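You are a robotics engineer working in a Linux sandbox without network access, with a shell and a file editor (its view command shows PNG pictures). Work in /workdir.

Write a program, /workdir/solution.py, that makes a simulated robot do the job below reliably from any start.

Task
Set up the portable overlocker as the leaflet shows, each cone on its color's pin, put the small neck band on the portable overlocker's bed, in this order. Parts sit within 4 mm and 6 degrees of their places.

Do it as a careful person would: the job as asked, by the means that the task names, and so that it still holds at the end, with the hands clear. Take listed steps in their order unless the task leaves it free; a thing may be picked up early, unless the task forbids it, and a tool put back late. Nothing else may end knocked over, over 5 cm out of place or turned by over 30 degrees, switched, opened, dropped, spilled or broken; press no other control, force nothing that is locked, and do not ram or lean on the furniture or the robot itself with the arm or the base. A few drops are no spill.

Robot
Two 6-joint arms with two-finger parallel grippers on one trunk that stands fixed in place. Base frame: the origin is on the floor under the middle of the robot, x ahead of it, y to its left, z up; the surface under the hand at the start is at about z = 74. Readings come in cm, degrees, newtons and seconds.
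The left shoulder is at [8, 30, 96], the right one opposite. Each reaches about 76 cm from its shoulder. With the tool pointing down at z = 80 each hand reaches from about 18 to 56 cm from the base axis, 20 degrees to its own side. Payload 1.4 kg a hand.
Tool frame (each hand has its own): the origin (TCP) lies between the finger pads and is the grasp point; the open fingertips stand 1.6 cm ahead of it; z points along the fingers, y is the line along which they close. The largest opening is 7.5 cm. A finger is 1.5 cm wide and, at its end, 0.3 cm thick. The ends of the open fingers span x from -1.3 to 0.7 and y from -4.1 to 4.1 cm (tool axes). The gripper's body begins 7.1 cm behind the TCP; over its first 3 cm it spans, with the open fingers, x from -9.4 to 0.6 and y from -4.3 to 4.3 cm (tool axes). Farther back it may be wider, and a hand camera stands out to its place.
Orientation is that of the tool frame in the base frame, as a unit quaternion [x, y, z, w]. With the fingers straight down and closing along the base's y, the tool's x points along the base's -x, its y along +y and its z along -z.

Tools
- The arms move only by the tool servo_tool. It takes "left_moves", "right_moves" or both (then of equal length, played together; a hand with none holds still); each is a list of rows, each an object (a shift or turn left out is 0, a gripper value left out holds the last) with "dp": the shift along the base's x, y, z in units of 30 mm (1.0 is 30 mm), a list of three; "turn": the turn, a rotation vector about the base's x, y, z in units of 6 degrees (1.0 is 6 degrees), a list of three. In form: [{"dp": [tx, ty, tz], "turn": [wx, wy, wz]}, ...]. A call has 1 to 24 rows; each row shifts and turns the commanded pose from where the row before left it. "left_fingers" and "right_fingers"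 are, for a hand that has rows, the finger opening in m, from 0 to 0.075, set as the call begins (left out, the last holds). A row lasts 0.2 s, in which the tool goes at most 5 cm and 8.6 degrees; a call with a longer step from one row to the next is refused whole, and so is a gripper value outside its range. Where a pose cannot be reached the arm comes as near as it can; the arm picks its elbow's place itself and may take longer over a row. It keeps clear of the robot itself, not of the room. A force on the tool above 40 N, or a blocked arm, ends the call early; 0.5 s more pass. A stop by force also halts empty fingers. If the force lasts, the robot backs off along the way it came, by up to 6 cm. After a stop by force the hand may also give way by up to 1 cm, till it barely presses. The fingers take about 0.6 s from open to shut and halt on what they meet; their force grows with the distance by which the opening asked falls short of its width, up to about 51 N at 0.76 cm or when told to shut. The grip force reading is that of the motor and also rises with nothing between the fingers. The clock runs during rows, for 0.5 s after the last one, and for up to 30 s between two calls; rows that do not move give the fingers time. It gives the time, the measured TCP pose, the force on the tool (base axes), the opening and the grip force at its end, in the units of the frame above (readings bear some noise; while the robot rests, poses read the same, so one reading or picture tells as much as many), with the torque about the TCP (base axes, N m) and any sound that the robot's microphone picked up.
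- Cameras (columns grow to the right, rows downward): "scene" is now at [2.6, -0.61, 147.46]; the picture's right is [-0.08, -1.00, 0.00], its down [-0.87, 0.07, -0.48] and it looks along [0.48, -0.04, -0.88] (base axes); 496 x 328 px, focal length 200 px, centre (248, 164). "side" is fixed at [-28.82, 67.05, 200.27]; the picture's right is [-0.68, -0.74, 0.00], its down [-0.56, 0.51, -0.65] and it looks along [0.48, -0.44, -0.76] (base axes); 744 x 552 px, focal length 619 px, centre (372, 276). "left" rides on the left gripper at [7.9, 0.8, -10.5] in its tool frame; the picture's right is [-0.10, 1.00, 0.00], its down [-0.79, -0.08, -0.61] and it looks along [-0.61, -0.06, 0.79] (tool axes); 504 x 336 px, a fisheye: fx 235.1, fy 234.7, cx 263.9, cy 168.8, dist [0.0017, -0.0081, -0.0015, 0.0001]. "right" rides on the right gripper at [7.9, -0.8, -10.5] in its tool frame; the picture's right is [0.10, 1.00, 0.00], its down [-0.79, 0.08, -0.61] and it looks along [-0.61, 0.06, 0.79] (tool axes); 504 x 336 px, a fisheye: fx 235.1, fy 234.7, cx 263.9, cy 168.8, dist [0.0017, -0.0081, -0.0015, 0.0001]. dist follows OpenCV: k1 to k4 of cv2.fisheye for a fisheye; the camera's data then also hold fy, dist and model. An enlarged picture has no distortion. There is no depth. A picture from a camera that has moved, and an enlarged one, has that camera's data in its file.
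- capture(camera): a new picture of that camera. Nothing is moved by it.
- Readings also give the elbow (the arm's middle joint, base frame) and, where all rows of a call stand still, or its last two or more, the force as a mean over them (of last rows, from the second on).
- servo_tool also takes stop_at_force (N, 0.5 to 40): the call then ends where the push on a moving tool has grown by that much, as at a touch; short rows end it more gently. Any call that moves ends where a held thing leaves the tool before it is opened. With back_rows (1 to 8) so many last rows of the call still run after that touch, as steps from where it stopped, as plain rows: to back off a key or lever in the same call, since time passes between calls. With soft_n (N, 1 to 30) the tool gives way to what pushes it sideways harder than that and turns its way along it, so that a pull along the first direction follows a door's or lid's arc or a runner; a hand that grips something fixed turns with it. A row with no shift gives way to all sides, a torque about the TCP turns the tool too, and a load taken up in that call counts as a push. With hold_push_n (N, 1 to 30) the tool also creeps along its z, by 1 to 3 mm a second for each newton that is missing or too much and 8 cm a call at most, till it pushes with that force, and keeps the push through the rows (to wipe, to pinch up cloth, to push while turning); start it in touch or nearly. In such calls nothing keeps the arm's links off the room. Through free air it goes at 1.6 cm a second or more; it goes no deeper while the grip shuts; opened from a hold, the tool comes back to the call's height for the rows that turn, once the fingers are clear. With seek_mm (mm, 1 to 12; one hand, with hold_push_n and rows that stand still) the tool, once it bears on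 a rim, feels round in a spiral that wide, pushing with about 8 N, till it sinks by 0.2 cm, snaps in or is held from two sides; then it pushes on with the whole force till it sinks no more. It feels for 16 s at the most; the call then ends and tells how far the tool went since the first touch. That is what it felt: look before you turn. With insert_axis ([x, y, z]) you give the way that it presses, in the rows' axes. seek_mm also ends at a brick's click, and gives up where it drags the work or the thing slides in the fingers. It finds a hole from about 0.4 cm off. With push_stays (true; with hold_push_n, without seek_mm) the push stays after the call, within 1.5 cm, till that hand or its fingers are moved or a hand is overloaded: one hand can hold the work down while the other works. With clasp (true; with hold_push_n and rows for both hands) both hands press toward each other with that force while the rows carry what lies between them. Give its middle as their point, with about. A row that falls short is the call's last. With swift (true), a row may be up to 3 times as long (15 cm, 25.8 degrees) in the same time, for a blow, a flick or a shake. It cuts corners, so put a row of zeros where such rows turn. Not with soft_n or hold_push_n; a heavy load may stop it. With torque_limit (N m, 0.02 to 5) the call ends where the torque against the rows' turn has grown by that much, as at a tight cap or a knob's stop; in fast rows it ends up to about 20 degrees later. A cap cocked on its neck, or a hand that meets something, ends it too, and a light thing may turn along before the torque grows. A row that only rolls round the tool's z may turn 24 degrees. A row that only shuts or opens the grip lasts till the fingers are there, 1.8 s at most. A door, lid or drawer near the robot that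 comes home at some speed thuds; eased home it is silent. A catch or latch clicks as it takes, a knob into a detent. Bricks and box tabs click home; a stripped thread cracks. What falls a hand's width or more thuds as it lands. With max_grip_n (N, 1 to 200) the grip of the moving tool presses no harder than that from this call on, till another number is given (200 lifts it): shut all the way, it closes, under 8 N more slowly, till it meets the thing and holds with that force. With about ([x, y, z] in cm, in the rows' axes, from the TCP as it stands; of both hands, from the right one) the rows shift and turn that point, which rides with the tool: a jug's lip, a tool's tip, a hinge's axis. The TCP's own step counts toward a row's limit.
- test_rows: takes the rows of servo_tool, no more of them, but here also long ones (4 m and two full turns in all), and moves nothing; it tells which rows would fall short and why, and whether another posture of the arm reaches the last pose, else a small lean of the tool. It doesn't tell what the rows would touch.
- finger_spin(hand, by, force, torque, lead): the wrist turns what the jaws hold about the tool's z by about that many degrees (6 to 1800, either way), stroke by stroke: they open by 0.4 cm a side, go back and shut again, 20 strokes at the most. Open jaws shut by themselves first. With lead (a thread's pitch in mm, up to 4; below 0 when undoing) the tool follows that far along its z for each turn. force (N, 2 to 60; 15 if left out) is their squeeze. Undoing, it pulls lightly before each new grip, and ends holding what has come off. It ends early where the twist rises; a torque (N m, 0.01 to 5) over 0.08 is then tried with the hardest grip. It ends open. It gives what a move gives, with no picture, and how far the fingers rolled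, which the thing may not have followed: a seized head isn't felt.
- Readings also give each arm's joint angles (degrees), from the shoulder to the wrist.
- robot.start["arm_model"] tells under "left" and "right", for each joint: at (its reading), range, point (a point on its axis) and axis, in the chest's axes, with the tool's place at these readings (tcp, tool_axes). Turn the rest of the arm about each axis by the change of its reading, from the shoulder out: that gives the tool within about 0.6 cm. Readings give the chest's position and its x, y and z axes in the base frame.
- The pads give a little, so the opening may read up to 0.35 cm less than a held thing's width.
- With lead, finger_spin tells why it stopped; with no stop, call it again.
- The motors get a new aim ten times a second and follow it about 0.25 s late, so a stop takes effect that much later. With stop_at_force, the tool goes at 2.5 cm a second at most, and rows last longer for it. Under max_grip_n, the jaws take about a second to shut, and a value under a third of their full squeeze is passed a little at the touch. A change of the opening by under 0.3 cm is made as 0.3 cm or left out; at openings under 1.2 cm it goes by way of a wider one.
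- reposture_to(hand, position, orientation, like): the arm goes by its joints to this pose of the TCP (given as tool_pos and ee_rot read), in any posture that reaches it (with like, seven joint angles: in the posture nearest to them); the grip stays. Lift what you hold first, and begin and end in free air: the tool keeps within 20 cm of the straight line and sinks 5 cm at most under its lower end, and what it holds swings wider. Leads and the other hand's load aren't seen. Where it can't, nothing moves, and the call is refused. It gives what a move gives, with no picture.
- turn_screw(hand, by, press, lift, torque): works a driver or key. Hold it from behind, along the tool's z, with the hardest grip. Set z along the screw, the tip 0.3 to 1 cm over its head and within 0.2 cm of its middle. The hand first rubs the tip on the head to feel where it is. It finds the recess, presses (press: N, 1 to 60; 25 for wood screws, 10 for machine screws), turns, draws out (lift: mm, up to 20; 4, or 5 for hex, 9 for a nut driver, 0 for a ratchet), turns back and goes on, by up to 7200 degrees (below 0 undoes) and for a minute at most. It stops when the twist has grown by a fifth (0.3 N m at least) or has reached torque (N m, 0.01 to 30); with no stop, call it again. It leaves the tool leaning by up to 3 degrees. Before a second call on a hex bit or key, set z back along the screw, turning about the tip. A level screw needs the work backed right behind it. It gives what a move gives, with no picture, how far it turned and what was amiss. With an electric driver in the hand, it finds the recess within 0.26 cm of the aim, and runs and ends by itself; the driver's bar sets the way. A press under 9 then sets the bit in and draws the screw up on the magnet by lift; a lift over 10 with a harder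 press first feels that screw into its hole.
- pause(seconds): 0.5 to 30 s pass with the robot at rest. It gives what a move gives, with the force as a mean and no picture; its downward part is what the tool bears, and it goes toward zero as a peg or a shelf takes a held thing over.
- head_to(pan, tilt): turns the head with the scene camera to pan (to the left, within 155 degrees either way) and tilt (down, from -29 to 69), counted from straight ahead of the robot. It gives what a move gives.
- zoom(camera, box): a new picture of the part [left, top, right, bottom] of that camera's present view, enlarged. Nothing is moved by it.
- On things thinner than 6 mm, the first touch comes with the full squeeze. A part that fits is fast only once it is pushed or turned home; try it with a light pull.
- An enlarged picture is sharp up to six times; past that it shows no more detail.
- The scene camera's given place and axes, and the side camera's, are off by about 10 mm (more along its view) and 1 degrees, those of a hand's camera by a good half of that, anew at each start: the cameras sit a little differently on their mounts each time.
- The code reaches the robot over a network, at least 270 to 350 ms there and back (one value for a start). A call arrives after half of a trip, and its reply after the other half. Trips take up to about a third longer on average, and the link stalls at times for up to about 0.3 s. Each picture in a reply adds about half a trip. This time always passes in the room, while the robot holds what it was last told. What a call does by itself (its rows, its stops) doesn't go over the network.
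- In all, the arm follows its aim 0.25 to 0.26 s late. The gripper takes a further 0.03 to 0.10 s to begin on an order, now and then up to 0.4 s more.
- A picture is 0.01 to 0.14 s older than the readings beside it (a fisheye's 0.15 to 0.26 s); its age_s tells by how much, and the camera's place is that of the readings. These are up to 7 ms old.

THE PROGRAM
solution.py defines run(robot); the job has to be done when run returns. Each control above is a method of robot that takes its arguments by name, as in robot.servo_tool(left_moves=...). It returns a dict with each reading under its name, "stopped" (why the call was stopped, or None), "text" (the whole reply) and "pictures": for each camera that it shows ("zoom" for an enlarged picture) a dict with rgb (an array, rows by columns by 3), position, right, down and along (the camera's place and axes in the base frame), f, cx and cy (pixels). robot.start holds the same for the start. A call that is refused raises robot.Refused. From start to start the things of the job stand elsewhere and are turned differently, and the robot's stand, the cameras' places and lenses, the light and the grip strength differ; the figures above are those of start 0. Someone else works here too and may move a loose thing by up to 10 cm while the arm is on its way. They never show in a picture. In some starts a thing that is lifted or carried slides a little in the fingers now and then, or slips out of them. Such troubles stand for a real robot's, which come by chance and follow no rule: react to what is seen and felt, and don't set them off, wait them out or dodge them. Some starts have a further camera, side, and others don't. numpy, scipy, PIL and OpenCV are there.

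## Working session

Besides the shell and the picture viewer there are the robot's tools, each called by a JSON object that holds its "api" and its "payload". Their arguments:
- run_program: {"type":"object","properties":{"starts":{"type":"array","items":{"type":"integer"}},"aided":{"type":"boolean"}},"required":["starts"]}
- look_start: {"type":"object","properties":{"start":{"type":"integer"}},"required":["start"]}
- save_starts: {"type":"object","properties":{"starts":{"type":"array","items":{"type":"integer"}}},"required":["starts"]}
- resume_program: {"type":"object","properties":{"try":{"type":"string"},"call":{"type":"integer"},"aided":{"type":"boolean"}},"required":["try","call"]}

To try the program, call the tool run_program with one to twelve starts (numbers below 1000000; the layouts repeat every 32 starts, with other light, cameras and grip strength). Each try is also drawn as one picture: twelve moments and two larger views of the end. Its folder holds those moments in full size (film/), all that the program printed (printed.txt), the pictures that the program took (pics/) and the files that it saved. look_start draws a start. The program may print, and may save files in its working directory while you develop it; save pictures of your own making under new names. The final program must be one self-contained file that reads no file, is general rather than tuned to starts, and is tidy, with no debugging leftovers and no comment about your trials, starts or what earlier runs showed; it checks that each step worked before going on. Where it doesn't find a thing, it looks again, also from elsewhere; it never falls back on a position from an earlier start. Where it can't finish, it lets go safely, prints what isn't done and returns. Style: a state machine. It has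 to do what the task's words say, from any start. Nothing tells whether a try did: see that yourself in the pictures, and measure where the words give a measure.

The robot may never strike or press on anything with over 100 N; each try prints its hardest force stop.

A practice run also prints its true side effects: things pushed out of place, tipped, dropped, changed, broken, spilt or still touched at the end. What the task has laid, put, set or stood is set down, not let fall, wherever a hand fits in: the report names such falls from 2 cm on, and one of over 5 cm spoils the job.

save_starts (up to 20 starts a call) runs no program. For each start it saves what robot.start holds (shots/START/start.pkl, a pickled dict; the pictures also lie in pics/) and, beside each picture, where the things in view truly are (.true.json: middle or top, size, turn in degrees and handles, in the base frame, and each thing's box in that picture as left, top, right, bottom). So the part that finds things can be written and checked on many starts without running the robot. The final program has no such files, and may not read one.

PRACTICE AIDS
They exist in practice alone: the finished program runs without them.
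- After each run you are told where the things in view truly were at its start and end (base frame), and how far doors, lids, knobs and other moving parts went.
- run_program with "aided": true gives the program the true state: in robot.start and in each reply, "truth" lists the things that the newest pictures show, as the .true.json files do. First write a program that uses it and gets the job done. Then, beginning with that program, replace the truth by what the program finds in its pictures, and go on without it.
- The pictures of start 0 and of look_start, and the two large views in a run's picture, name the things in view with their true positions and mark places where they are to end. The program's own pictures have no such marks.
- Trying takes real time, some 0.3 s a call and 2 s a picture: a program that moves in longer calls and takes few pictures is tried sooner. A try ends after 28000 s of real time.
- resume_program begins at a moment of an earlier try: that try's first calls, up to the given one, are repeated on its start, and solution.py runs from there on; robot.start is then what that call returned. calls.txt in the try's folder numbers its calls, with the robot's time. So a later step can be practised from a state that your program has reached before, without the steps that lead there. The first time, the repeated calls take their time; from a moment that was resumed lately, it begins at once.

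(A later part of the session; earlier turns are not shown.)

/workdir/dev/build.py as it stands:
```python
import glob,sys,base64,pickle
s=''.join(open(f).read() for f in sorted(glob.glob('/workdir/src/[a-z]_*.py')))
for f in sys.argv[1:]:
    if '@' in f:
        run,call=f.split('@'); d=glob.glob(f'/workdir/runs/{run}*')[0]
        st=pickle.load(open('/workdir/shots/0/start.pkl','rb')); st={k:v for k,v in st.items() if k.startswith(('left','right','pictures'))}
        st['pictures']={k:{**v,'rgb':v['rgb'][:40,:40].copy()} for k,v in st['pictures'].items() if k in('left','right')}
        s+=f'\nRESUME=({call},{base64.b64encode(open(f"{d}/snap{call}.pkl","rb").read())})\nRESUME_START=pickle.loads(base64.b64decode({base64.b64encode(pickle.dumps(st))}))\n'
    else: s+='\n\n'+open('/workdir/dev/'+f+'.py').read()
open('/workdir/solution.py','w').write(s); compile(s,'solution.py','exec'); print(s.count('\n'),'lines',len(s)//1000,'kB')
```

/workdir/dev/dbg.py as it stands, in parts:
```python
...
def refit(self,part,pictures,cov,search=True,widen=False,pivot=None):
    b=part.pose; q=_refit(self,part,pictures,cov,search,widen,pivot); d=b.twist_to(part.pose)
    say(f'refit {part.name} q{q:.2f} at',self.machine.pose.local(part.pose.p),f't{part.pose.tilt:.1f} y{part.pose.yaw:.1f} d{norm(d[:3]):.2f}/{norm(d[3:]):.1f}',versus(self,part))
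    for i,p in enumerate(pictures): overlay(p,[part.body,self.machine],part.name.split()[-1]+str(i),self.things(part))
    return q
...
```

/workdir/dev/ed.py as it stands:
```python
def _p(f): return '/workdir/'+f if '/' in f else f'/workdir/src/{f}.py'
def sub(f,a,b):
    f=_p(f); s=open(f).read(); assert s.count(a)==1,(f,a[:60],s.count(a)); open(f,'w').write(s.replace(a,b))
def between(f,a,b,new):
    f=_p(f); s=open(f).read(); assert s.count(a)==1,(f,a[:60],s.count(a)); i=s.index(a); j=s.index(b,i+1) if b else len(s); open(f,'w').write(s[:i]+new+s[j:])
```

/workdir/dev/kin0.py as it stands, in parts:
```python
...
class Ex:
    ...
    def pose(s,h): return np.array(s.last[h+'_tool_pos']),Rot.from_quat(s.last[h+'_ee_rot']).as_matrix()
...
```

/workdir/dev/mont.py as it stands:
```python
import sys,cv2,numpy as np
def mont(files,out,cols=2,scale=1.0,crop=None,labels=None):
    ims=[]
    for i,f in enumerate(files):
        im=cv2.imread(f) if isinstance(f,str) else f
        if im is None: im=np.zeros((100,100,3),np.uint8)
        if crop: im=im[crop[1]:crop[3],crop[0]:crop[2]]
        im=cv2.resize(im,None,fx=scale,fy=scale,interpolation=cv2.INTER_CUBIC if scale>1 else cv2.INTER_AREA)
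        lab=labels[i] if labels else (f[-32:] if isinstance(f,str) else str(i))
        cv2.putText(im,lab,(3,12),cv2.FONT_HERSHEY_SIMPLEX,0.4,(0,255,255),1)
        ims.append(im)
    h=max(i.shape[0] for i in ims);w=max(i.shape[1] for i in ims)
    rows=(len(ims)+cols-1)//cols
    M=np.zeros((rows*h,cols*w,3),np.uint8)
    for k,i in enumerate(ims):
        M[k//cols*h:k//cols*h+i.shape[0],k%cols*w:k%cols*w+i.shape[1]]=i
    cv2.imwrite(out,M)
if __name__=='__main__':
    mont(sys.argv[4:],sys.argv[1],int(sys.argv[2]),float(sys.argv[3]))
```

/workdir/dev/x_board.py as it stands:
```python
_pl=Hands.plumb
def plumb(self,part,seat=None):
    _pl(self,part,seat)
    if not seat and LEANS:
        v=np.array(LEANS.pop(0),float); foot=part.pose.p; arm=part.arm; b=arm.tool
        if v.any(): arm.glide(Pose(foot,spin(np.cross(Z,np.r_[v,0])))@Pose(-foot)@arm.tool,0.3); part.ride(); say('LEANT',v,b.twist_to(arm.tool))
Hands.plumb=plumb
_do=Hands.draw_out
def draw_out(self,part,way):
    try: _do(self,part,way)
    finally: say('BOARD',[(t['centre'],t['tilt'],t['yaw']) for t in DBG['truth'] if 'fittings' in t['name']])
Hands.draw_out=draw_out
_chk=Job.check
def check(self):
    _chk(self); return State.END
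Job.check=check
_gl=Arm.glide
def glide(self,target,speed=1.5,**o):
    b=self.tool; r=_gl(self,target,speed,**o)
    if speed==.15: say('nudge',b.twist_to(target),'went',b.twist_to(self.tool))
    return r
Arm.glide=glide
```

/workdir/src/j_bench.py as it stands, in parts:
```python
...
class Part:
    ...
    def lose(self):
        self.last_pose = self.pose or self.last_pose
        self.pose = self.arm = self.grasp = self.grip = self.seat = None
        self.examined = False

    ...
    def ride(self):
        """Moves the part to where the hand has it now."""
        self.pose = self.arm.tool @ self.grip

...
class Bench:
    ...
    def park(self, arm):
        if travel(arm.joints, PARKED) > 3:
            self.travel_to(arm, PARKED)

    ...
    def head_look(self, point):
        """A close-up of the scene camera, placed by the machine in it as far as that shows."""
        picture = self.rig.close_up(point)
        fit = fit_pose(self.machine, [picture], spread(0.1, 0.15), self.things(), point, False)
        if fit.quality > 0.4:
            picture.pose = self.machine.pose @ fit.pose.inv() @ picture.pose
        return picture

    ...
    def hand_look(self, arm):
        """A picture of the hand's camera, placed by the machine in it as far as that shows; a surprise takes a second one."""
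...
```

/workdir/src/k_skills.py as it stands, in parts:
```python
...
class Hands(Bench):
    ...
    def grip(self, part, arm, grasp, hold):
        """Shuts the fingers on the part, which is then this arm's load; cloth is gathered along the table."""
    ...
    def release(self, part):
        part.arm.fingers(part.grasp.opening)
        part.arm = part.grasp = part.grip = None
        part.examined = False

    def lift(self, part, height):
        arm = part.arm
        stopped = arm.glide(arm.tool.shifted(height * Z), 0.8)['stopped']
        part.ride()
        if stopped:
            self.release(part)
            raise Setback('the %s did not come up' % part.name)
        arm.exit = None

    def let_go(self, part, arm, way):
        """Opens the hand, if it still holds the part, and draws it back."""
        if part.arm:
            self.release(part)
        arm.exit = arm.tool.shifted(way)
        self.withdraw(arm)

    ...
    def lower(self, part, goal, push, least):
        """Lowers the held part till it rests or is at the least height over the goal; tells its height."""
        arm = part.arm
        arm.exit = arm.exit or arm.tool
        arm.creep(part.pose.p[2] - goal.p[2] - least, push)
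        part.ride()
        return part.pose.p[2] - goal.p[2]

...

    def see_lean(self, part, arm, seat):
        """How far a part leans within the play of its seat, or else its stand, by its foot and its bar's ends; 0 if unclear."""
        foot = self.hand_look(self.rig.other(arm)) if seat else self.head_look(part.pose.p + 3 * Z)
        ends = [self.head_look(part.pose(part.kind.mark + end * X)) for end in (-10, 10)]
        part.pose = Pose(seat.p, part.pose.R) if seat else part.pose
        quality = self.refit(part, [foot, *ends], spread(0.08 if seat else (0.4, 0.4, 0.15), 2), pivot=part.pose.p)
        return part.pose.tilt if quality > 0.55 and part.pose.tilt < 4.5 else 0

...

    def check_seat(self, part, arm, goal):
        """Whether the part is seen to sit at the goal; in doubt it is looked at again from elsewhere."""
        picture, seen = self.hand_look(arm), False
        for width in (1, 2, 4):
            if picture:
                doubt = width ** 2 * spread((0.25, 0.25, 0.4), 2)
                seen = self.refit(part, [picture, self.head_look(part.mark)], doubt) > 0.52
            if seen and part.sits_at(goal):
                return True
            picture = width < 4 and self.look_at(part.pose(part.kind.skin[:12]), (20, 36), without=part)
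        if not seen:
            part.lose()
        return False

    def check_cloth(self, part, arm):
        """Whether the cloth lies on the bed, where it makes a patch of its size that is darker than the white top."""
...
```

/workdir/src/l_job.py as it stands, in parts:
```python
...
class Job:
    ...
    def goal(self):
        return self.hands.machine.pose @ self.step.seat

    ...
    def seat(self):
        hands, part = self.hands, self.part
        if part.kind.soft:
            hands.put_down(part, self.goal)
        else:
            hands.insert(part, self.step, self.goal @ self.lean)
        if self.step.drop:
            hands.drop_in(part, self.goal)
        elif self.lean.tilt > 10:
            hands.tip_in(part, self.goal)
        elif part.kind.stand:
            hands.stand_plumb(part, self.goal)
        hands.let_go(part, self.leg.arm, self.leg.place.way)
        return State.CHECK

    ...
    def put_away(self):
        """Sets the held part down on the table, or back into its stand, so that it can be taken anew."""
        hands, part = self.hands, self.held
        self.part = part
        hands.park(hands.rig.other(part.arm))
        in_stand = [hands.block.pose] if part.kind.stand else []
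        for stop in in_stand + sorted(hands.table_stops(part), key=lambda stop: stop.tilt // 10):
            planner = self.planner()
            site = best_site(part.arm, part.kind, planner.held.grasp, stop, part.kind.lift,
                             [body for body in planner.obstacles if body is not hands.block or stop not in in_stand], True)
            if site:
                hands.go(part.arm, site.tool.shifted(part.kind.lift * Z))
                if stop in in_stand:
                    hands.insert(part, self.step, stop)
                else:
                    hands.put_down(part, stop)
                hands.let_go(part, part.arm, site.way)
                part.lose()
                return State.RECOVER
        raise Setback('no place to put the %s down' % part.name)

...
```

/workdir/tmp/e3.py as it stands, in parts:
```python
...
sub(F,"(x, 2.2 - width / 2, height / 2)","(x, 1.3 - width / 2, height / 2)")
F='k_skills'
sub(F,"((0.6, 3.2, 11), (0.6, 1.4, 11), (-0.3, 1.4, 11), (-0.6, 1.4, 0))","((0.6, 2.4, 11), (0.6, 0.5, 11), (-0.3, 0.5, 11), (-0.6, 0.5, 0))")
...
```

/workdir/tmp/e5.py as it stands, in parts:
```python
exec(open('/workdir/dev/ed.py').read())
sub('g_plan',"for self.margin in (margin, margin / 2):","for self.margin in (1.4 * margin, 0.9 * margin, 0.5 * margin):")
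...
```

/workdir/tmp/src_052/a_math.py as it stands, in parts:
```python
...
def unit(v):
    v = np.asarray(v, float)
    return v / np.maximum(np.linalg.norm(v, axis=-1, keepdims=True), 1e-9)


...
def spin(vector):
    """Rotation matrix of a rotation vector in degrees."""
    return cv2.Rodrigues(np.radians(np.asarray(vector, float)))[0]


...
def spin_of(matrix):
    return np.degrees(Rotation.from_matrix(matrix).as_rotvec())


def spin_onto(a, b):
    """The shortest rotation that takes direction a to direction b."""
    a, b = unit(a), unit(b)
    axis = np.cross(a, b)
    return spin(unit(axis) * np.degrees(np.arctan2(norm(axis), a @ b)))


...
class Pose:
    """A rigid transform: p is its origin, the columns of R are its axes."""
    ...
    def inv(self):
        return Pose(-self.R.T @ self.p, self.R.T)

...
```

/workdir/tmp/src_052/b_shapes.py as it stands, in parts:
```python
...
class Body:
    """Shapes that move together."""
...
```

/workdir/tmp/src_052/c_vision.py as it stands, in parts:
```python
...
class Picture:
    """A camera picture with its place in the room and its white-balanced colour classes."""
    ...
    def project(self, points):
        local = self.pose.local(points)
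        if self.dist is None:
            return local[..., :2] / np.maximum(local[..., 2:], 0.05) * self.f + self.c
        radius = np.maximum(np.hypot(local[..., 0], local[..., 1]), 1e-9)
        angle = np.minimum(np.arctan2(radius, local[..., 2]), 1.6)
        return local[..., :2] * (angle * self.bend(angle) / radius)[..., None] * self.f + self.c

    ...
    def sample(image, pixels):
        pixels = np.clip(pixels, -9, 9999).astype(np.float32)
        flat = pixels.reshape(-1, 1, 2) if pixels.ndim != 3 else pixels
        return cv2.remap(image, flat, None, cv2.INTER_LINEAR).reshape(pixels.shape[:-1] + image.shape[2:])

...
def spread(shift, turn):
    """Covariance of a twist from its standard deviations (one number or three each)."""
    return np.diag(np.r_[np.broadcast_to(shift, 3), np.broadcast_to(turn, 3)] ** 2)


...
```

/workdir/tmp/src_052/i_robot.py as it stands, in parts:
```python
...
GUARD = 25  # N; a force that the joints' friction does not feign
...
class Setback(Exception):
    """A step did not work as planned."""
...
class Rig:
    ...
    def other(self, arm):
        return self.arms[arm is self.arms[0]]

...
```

{"api": "resume_program", "payload": {"try": "057_start127", "call": 496, "aided": true}}

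```text
start 127: the program ran to its end; ended at 987 s after 64 calls; force stops 0; side effects: none; picture: runs/059_start127/film.png
truly, at the start (base frame, cm): cone holder middle [32.6, 28.0, 76.5], turned 90.0 degrees; thread cone middle [60.1, 19.0, 80.4], turned -146.0 degrees; cone holder middle [32.6, 19.4, 76.5], turned 90.0 degrees; thread cone middle [49.2, 30.3, 80.4], turned 104.0 degrees; cone holder middle [39.6, 28.0, 76.5], turned 90.0 degrees; thread cone middle [56.6, 28.1, 80.4], turned 90.0 degrees; cone holder middle [39.6, 19.4, 76.5], turned 90.0 degrees; thread cone middle [47.6, 19.1, 80.4], turned 90.0 degrees; thread tree middle [56.4, -47.2, 89.0], turned -5.0 degrees; bed extension middle [58.7, -32.6, 78.4], turned -95.0 degrees; trim catcher middle [56.9, -40.5, 76.8], turned -5.0 degrees; small neck band middle [36.5, -34.3, 74.2], its own corners [[33.0, -42.2, 74.1], [39.6, -42.3, 74.1], [39.9, -42.2, 74.2], [33.3, -42.2, 74.3]], 55% lying open; portable overlocker's bed top [36.7, -8.3, 83.5], turned 0.0 degrees; cone board middle [45.1, 23.6, 75.1], turned -90.0 degrees; grey cardigan middle [59.5, 45.9, 76.8], its own corners (two of the hem, then the upper outer ends) [[60.3, 53.3, 74.3], [66.5, 38.0, 74.3], [59.4, 40.4, 74.5], [53.8, 46.1, 74.2]], the middle of its top edge [65.3, 48.6, 74.2], 16% lying open; orange shorts middle [57.5, -59.5, 78.2], its own corners (two of the hem, then the upper outer ends) [[52.7, -56.7, 74.1], [56.1, -65.1, 74.1], [61.3, -61.9, 74.4], [61.2, -57.0, 74.1]], the middle of its top edge [64.9, -57.5, 74.2], 19% lying open
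truly, at the end (base frame, cm): cone holder middle [35.6, 8.7, 79.2], turned 70.0 degrees; thread cone middle [35.5, 8.5, 83.5], turned -171.0 degrees; cone holder middle [42.5, 8.6, 79.2], turned 94.0 degrees; thread cone middle [42.5, 8.6, 83.5], turned 69.0 degrees; cone holder middle [60.0, 8.7, 79.2], turned 69.0 degrees; thread cone middle [53.0, 8.4, 83.5], turned 70.0 degrees; cone holder middle [52.9, 8.6, 79.2], turned 80.0 degrees; thread cone middle [60.1, 8.6, 83.5], turned 86.0 degrees; thread tree middle [42.4, -39.0, 75.0], turned -48.0 degrees; bed extension middle [34.5, -8.3, 79.8], turned 0.0 degrees; trim catcher middle [57.4, -21.1, 77.2], turned 0.0 degrees; small neck band middle [36.5, -34.3, 74.2], its own corners [[33.0, -42.2, 74.1], [39.6, -42.3, 74.1], [39.9, -42.2, 74.2], [33.3, -42.2, 74.3]], 55% lying open; portable overlocker's bed top [36.7, -8.3, 83.5], turned 0.0 degrees
setback: the thread tree sticks in its stand
setback: no way to bring the thread tree to its place
setback: no way to bring the thread tree to its place
setback: no way to bring the thread tree to its place
setback: no way to bring the thread tree to its place
not done: thread tree, neck band
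real 152s, cpu 78s, 560 calls, 340 MB
```

```bash
cd /workdir && dev/lg 059_start127 learn | sed 's/refit thread tree//' | cut -c1-120
```

```text
[496|0|6] == PLAN thread tree 1.6 right w1.45 [57.64 -46.58 74.62] 1.0(t75 h45) 0.6(t76 h50) final 
[501|873|15]  q0.81 at [8.82 -56.27 1.02] t1.9 y-1.8 d0.41/3.4 err [0.16 0.06 0.21] T 2 yaw -5.0
[506|880|19]  q0.88 at [8.73 -56.13 1.07] t2.1 y-1.8 d0.17/0.5 err [0.15 0.1 0.26] T 2 yaw -5.0
[508|884|21] grip 1.41 of 1.45
[511|884|24]  q0.74 at [8.35 -55.96 1.21] t1.6 y-4.5 d0.34/2.8 err [-0.37 0.33 0.41] T 2 yaw -5.0
[512|889|27] nudge [-0.47 -0.11 0.01 0.43 -1.85 0. ] went [-0.4 -0.21 0.02 0.71 -1.85 0.21]
[515|889|30]  q0.70 at [8.45 -55.92 1.37] t1.2 y-3.0 d0.16/1.7 err [-0.55 0.45 0.57] T 1 yaw -4.0
[516|893|32] nudge [0.36 -0.08 -0.01 0.34 1.45 -0. ] went [0.25 -0.08 0. 0.19 1.08 -0.08]
[519|893|35]  q0.72 at [8.16 -55.81 1.54] t0.4 y-3.4 d0.35/0.7 err [-0.64 0.58 0.74] T 2 yaw -5.0
[520|897|36] nudge [-0.13 0.01 0.01 -0.04 -0.52 -0. ] went [-0.04 0.07 -0.01 -0.04 -0.3 -0. ]
[523|897|39]  q0.70 at [8. -55.65 1.72] t0.2 y-3.2 d0.29/0.4 err [-0.92 0.71 0.92] T 1 yaw -4.0
[524|901|42] LEANT [3. -3.] [0.75 -0.74 0.03 1.89 2.03 -0.17]
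[529|914|55] lower F3 from [-0.79 -0.56 4.09] h 0.07 [-0.04 -0.34] [-1. -1. 2.]
[531|918|57] BOARD [([56.8, -40.4, 79.8], 4, -95.0)]
[531|918|57] !! SETBACK the thread tree sticks in its stand
[531|918|57] == RECOVER thread tree
[539|922|72] survey M [48.9 9.64 74. ] -0.0 lost [] heaps 3
[539|922|85] !! SETBACK no way to bring the thread tree to its place
[539|922|85] == RECOVER thread tree
[546|922|96] survey M [48.9 9.64 74. ] -0.0 lost [] heaps 3
[546|922|109] !! SETBACK no way to bring the thread tree to its place
[546|922|109] == RECOVER thread tree
[553|922|117] survey M [48.9 9.64 74. ] -0.0 lost [] heaps 3
[553|922|130] !! SETBACK no way to bring the thread tree to its place
[553|922|130] == RECOVER thread tree
[560|922|138] survey M [48.9 9.64 74. ] -0.0 lost [] heaps 3
[560|922|152] !! SETBACK no way to bring the thread tree to its place
[560|922|152] == RECOVER thread tree
```

```bash
cd /workdir && ls runs/059_start127/pics | sed -n 1,200p | awk -F_ '{print $1"_"$2}' | grep png | tr '\n' ' ' | cut -c1-900; ls runs/059_start127/film; sed -n '1,40p' runs/059_start127/calls.txt | tail -14
```

```text
546_zoom.png 549_right.png 551_right.png 554_right.png 556_right.png 559_zoom.png 560_zoom.png 561_zoom.png 563_zoom.png 564_zoom.png 565_zoom.png 567_zoom.png 568_zoom.png 569_zoom.png 571_zoom.png 572_zoom.png 573_zoom.png 577_zoom.png 584_scene.png 585_zoom.png 586_zoom.png 587_zoom.png 588_zoom.png 589_zoom.png 590_zoom.png 591_scene.png 592_zoom.png 593_zoom.png 594_zoom.png 595_zoom.png 596_zoom.png 597_zoom.png 598_scene.png 599_zoom.png 600_zoom.png 601_zoom.png 602_zoom.png 603_zoom.png 604_zoom.png 605_scene.png 606_zoom.png 607_zoom.png 608_zoom.png 609_zoom.png 610_zoom.png 611_zoom.png 
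00_856s.png
01_904s.png
02_904s.png
03_923s.png
04_923s.png
05_948s.png
06_948s.png
07_966s.png
08_966s.png
09_984s.png
10_984s.png
11_987s.png
27 68.0 s capture
28 72.4 s servo_tool
29 72.8 s capture
30 75.7 s servo_tool
31 76.0 s capture
32 80.1 s servo_tool
33 80.4 s capture
34 82.0 s pause
35 82.4 s capture
36 86.9 s servo_tool
37 88.4 s servo_tool
38 92.6 s servo_tool
39 92.9 s capture
40 94.5 s pause
```

```bash
cd /workdir && r=runs/059_start127; python dev/mont.py tmp/m.png 3 0.8 $r/pics/571_zoom.png $r/pics/577_zoom.png $r/film/02_904s.png $r/film/03_923s.png $r/pics/584_scene.png $r/pics/590_zoom.png; sed -n '522,533p' $r/calls.txt;  awk -F'[[|]' '($2>=524 && $2<=540)' $r/log.txt | cut -c1-200
```

```text
522 897.6 s zoom
523 898.2 s zoom
524 901.3 s servo_tool
525 903.6 s servo_tool
526 903.9 s zoom
527 909.8 s servo_tool
528 911.9 s servo_tool
529 914.0 s servo_tool
530 915.6 s servo_tool
531 917.7 s servo_tool
532 922.3 s servo_tool
533 922.6 s capture
[524|901|42] LEANT [ 3. -3.] [ 0.75 -0.74  0.03  1.89  2.03 -0.17]
[529|914|55] lower F3 from [-0.79 -0.56  4.09] h 0.07 [-0.04 -0.34] [-1. -1.  2.]
[531|918|57] BOARD [([56.8, -40.4, 79.8], 4, -95.0)]
[531|918|57] !! SETBACK the thread tree sticks in its stand
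[531|918|57] == RECOVER thread tree
[539|922|72] survey M [48.9   9.64 74.  ] -0.0 lost [] heaps 3
[539|922|85] !! SETBACK no way to bring the thread tree to its place
[539|922|85] == RECOVER thread tree
```

View /workdir/tmp/m.png

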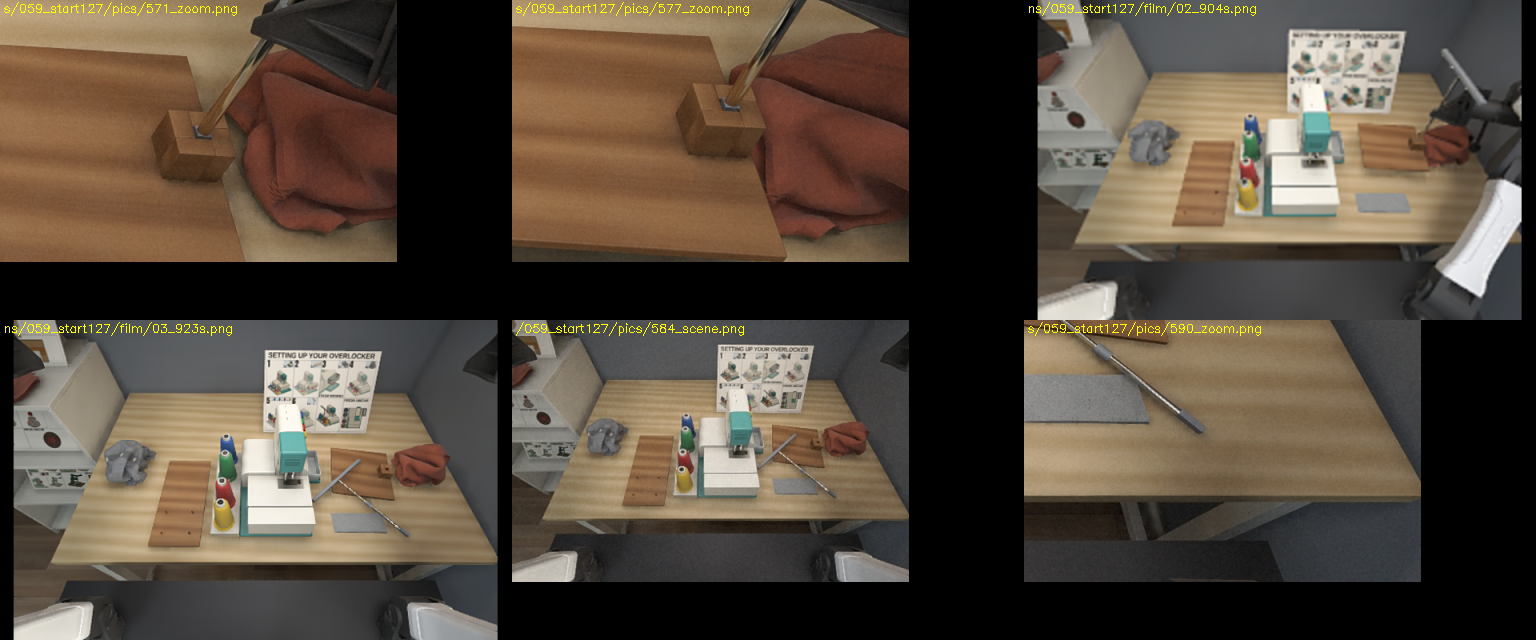

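```bash
cd /workdir && cat > tmp/e1.py <<'E'
exec(open('/workdir/dev/ed.py').read())
between('k_skills','    def see_lean(','    def check_seat(','''    def see_lean(self, part, foot, witness=None):
        """How far a part leans within the play that its foot has, as its lower end and its bar's ends show; 0 if unclear."""
        pictures = [self.hand_look(witness) if witness else self.head_look(foot + 3 * Z)]
        pictures += [self.head_look(part.pose(part.kind.mark + end * X)) for end in (-10, 10)]
        part.pose = Pose(foot, part.pose.R)
        quality = self.refit(part, pictures, spread(0.08 if witness else (0.4, 0.4, 0.03), 2), pivot=foot)
        return part.pose.tilt if quality > 0.55 and part.pose.tilt < 4.5 else 0

    def plumb(self, part, foot, witness=None):
        """Swings the held part about its foot till it is plumb."""
        for _ in range(4):
            if self.see_lean(part, foot, witness) < 0.35:
                break
            righting = spin(1.1 * spin_of(spin_onto(part.pose.R[:, 2], Z)))
            part.arm.glide(Pose(foot, righting) @ Pose(-foot) @ part.arm.tool, 0.15, stop_at_force=GUARD / 2)
            part.ride()

    def stand_plumb(self, part, foot):
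        """Lets go of a tall part with play in its seat so that it stays plumb; one that sinks aside is gripped again."""
        arm, witness, grasp, hold = part.arm, self.rig.other(part.arm), part.grasp, None
        for _ in range(5):
            if hold:
                arm.glide(part.pose @ hold, 0.3, stop_at_force=GUARD / 2)
                self.grip(part, arm, grasp, hold)
            self.plumb(part, foot, witness)
            hold = part.grip.inv()
            self.release(part)
            if self.see_lean(part, foot, witness) < 0.7:
                return

    def draw_out(self, part, way):
        """Draws a part plumb out of its stand; if the stand clings to its grey foot, both are put down again."""
        self.plumb(part, part.pose.p)
        start = part.pose
        self.lift(part, part.kind.lift)
        picture = self.head_look(part.pose.p)
        across = unit(np.cross(part.pose.p - picture.pose.p, Z))
        points = part.pose.p + np.outer(np.linspace(0.8, 2.2, 8), Z) + np.linspace(-1.2, 1.2, 9)[:, None, None] * across
        tint = Picture.sample(picture.image, picture.project(points)) / self.rig.view.white
        if (np.ptp(tint, axis=2) < 0.3 * tint.max(2)).mean(1).max() < 0.4:
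            self.lower(part, start, 3, -0.5)
            self.block = Body(part.kind.stand, part.pose)
            self.let_go(part, part.arm, way)
            raise Setback('the %s sticks in its stand' % part.name)

''')
sub('l_job','hands.stand_plumb(part, self.goal)','hands.stand_plumb(part, self.goal.p)')
sub('l_job','''                hands.let_go(part, part.arm, site.way)
                part.lose()
''','''                arm = part.arm
                hands.let_go(part, arm, site.way)
                hands.park(arm)
                part.lose()
''')
sub('k_skills','''        if not seen:
            part.lose()
''','''        if not seen:
            for arm in self.rig.arms:
                self.park(arm)
            part.lose()
''')
sub('dev/x_board.py','''def plumb(self,part,seat=None):
    _pl(self,part,seat)''','''def plumb(self,part,foot,seat=None):
    _pl(self,part,foot,seat)''')
E
python tmp/e1.py
echo "LEANS=[(3,-3),(3,3),(0,0)]" > dev/x_cfg.py; python dev/build.py dbg x_cfg x_board 057_start127@496
```

```text
2935 lines 26426 kB
```

{"api": "resume_program", "payload": {"try": "057_start127", "call": 496, "aided": true}}

```text
start 127: the program ran to its end; ended at 1049 s after 98 calls; force stops 0; side effects: none; picture: runs/060_start127/film.png
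truly, at the start (base frame, cm): cone holder middle [32.6, 28.0, 76.5], turned 90.0 degrees; thread cone middle [60.1, 19.0, 80.4], turned -146.0 degrees; cone holder middle [32.6, 19.4, 76.5], turned 90.0 degrees; thread cone middle [49.2, 30.3, 80.4], turned 104.0 degrees; cone holder middle [39.6, 28.0, 76.5], turned 90.0 degrees; thread cone middle [56.6, 28.1, 80.4], turned 90.0 degrees; cone holder middle [39.6, 19.4, 76.5], turned 90.0 degrees; thread cone middle [47.6, 19.1, 80.4], turned 90.0 degrees; thread tree middle [56.4, -47.2, 89.0], turned -5.0 degrees; bed extension middle [58.7, -32.6, 78.4], turned -95.0 degrees; trim catcher middle [56.9, -40.5, 76.8], turned -5.0 degrees; small neck band middle [36.5, -34.3, 74.2], its own corners [[33.0, -42.2, 74.1], [39.6, -42.3, 74.1], [39.9, -42.2, 74.2], [33.3, -42.2, 74.3]], 55% lying open; portable overlocker's bed top [36.7, -8.3, 83.5], turned 0.0 degrees; cone board middle [45.1, 23.6, 75.1], turned -90.0 degrees; grey cardigan middle [59.5, 45.9, 76.8], its own corners (two of the hem, then the upper outer ends) [[60.3, 53.3, 74.3], [66.5, 38.0, 74.3], [59.4, 40.4, 74.5], [53.8, 46.1, 74.2]], the middle of its top edge [65.3, 48.6, 74.2], 16% lying open; orange shorts middle [57.5, -59.5, 78.2], its own corners (two of the hem, then the upper outer ends) [[52.7, -56.7, 74.1], [56.1, -65.1, 74.1], [61.3, -61.9, 74.4], [61.2, -57.0, 74.1]], the middle of its top edge [64.9, -57.5, 74.2], 19% lying open
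truly, at the end (base frame, cm): cone holder middle [35.6, 8.7, 79.2], turned 70.0 degrees; thread cone middle [35.5, 8.5, 83.5], turned -171.0 degrees; cone holder middle [42.5, 8.6, 79.2], turned 94.0 degrees; thread cone middle [42.5, 8.6, 83.5], turned 69.0 degrees; cone holder middle [60.0, 8.7, 79.2], turned 69.0 degrees; thread cone middle [53.0, 8.4, 83.5], turned 70.0 degrees; cone holder middle [52.9, 8.6, 79.2], turned 80.0 degrees; thread cone middle [60.1, 8.6, 83.5], turned 86.0 degrees; thread tree middle [43.6, -44.1, 75.0], turned -58.0 degrees; bed extension middle [34.5, -8.3, 79.8], turned 0.0 degrees; trim catcher middle [57.4, -21.1, 77.2], turned 0.0 degrees; small neck band middle [36.5, -34.3, 74.2], its own corners [[33.0, -42.2, 74.1], [39.6, -42.3, 74.1], [39.9, -42.2, 74.2], [33.3, -42.2, 74.3]], 55% lying open; portable overlocker's bed top [36.7, -8.3, 83.5], turned 0.0 degrees
setback: the thread tree sticks in its stand
setback: the thread tree sticks in its stand
setback: no way to bring the thread tree to its place
setback: no way to bring the thread tree to its place
setback: no way to bring the thread tree to its place
not done: thread tree, neck band
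real 196s, cpu 85s, 594 calls, 334 MB
```

```bash
cd /workdir && dev/lg 060_start127 learn | sed 's/refit thread tree//' | cut -c1-120
```

```text
[496|0|7] == PLAN thread tree 1.6 right w1.45 [57.64 -46.58 74.62] 1.0(t75 h45) 0.6(t76 h50) final 
[501|874|14]  q0.90 at [8.88 -56.23 1.06] t1.5 y-4.3 d0.46/1.5 err [0.16 0.01 0.26] T 2 yaw -5.0
[506|880|18]  q0.86 at [8.79 -56.15 1.07] t1.9 y-4.3 d0.12/0.4 err [0.15 0.04 0.26] T 2 yaw -5.0
[508|884|19] grip 1.41 of 1.45
[511|884|22]  q0.69 at [8.72 -56.22 1.07] t0.9 y-3.3 d0.13/1.7 err [-0.21 0.12 0.27] T 2 yaw -5.0
[512|888|24] nudge [-0.2 -0.16 -0. 0.61 -0.77 0. ] went [-0.17 -0.21 -0.03 0.31 -0.69 0. ]
[515|888|26]  q0.70 at [8.86 -56.3 1.08] t0.4 y-2.9 d0.26/0.4 err [-0.15 0. 0.28] T 2 yaw -5.0
[516|892|28] nudge [0.01 -0.11 -0. 0.44 0.03 0. ] went [-0.01 -0.17 -0.01 0.33 0.21 -0.16]
[519|892|31]  q0.69 at [8.89 -56.31 1.08] t0.2 y-2.8 d0.29/0.4 err [-0.13 0.02 0.28] T 2 yaw -5.0
[520|897|33] LEANT [3. -3.] [1. -0.84 0.03 1.88 1.11 0.58]
[524|908|43] lower F3 from [-1. -0.29 4.29] h 0.21 [-0.41 -0.23] [-0. -1. 2.]
[526|911|45] BOARD [([57.0, -40.4, 80.1], 4, -96.0)]
[526|911|45] !! SETBACK the thread tree sticks in its stand
[526|911|45] == RECOVER thread tree
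[535|924|59] survey M [48.9 9.64 74. ] -0.0 lost [] heaps 3
[535|924|66] == PLAN thread tree 2.1 right w1.45 [56.99 -47.13 75.11] 1.1(t76 h43) 0.6(t76 h50) final 
[541|948|76]  q0.92 at [8.99 -57.31 1.04] t1.2 y-5.2 d1.03/3.3 err [0.04 -0.06 0.24] T 2 yaw -5.0
[545|953|79]  q0.84 at [9.03 -57.2 1.01] t1.3 y-5.2 d0.12/0.3 err [0.1 -0.01 0.2 ] T 2 yaw -5.0
[547|958|81] grip 1.41 of 1.45
[550|958|84]  q0.70 at [8.95 -56.89 1. ] t2.2 y-5.4 d0.32/0.9 err [-0.14 0.14 0.19] T 2 yaw -5.0
[551|962|87] nudge [0.44 0.43 0.01 -1.67 1.72 -0. ] went [0.4 0.33 -0.05 -1.44 1.48 0.17]
[554|962|90]  q0.68 at [9.04 -56.97 1.01] t0.8 y-4.4 d0.22/1.1 err [-0.22 0.22 0.21] T 0 yaw -5.0
[555|966|91] nudge [0.19 -0.1 -0. 0.4 0.74 -0. ] went [0.13 0.02 0.02 0.02 0.71 -0.22]
[558|966|94]  q0.70 at [9.37 -57.26 1.01] t1.0 y-3.3 d0.35/1.5 err [-0.11 0.01 0.21] T 1 yaw -5.0
[559|971|95] nudge [0.2 -0.19 -0. 0.74 0.79 -0. ] went [0.26 -0.23 -0. 0.86 1.34 0.14]
[562|971|98]  q0.66 at [9.11 -57.05 1.01] t1.1 y-3.5 d0.17/0.6 err [-0.14 0.12 0.21] T 3 yaw -5.0
[563|975|100] nudge [-0.28 0.16 0.01 -0.62 -1.09 0. ] went [-0.27 0.15 0.01 -0.42 -1.41 0.32]
[564|977|101] LEANT [3. 3.] [0.83 0.82 0.02 -3.27 2.25 -0.09]
[570|993|120] lower F3 from [-0.88 -0.95 4.16] h 0.22 [-0.19 -0.52] [-0. -1. 1.]
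[572|996|122] BOARD [([57.2, -40.8, 79.0], 7, -96.0)]
[572|996|122] !! SETBACK the thread tree sticks in its stand
[572|996|122] == RECOVER thread tree
[580|1003|136] survey M [48.9 9.64 74. ] -0.0 lost [] heaps 3
[580|1003|149] !! SETBACK no way to bring the thread tree to its place
[580|1003|149] == RECOVER thread tree
[587|1003|159] survey M [48.9 9.64 74. ] -0.0 lost [] heaps 3
[587|1003|172] !! SETBACK no way to bring the thread tree to its place
[587|1003|172] == RECOVER thread tree
[594|1003|181] survey M [48.9 9.64 74. ] -0.0 lost [] heaps 3
[594|1003|196] !! SETBACK no way to bring the thread tree to its place
[594|1003|196] == RECOVER thread tree
```

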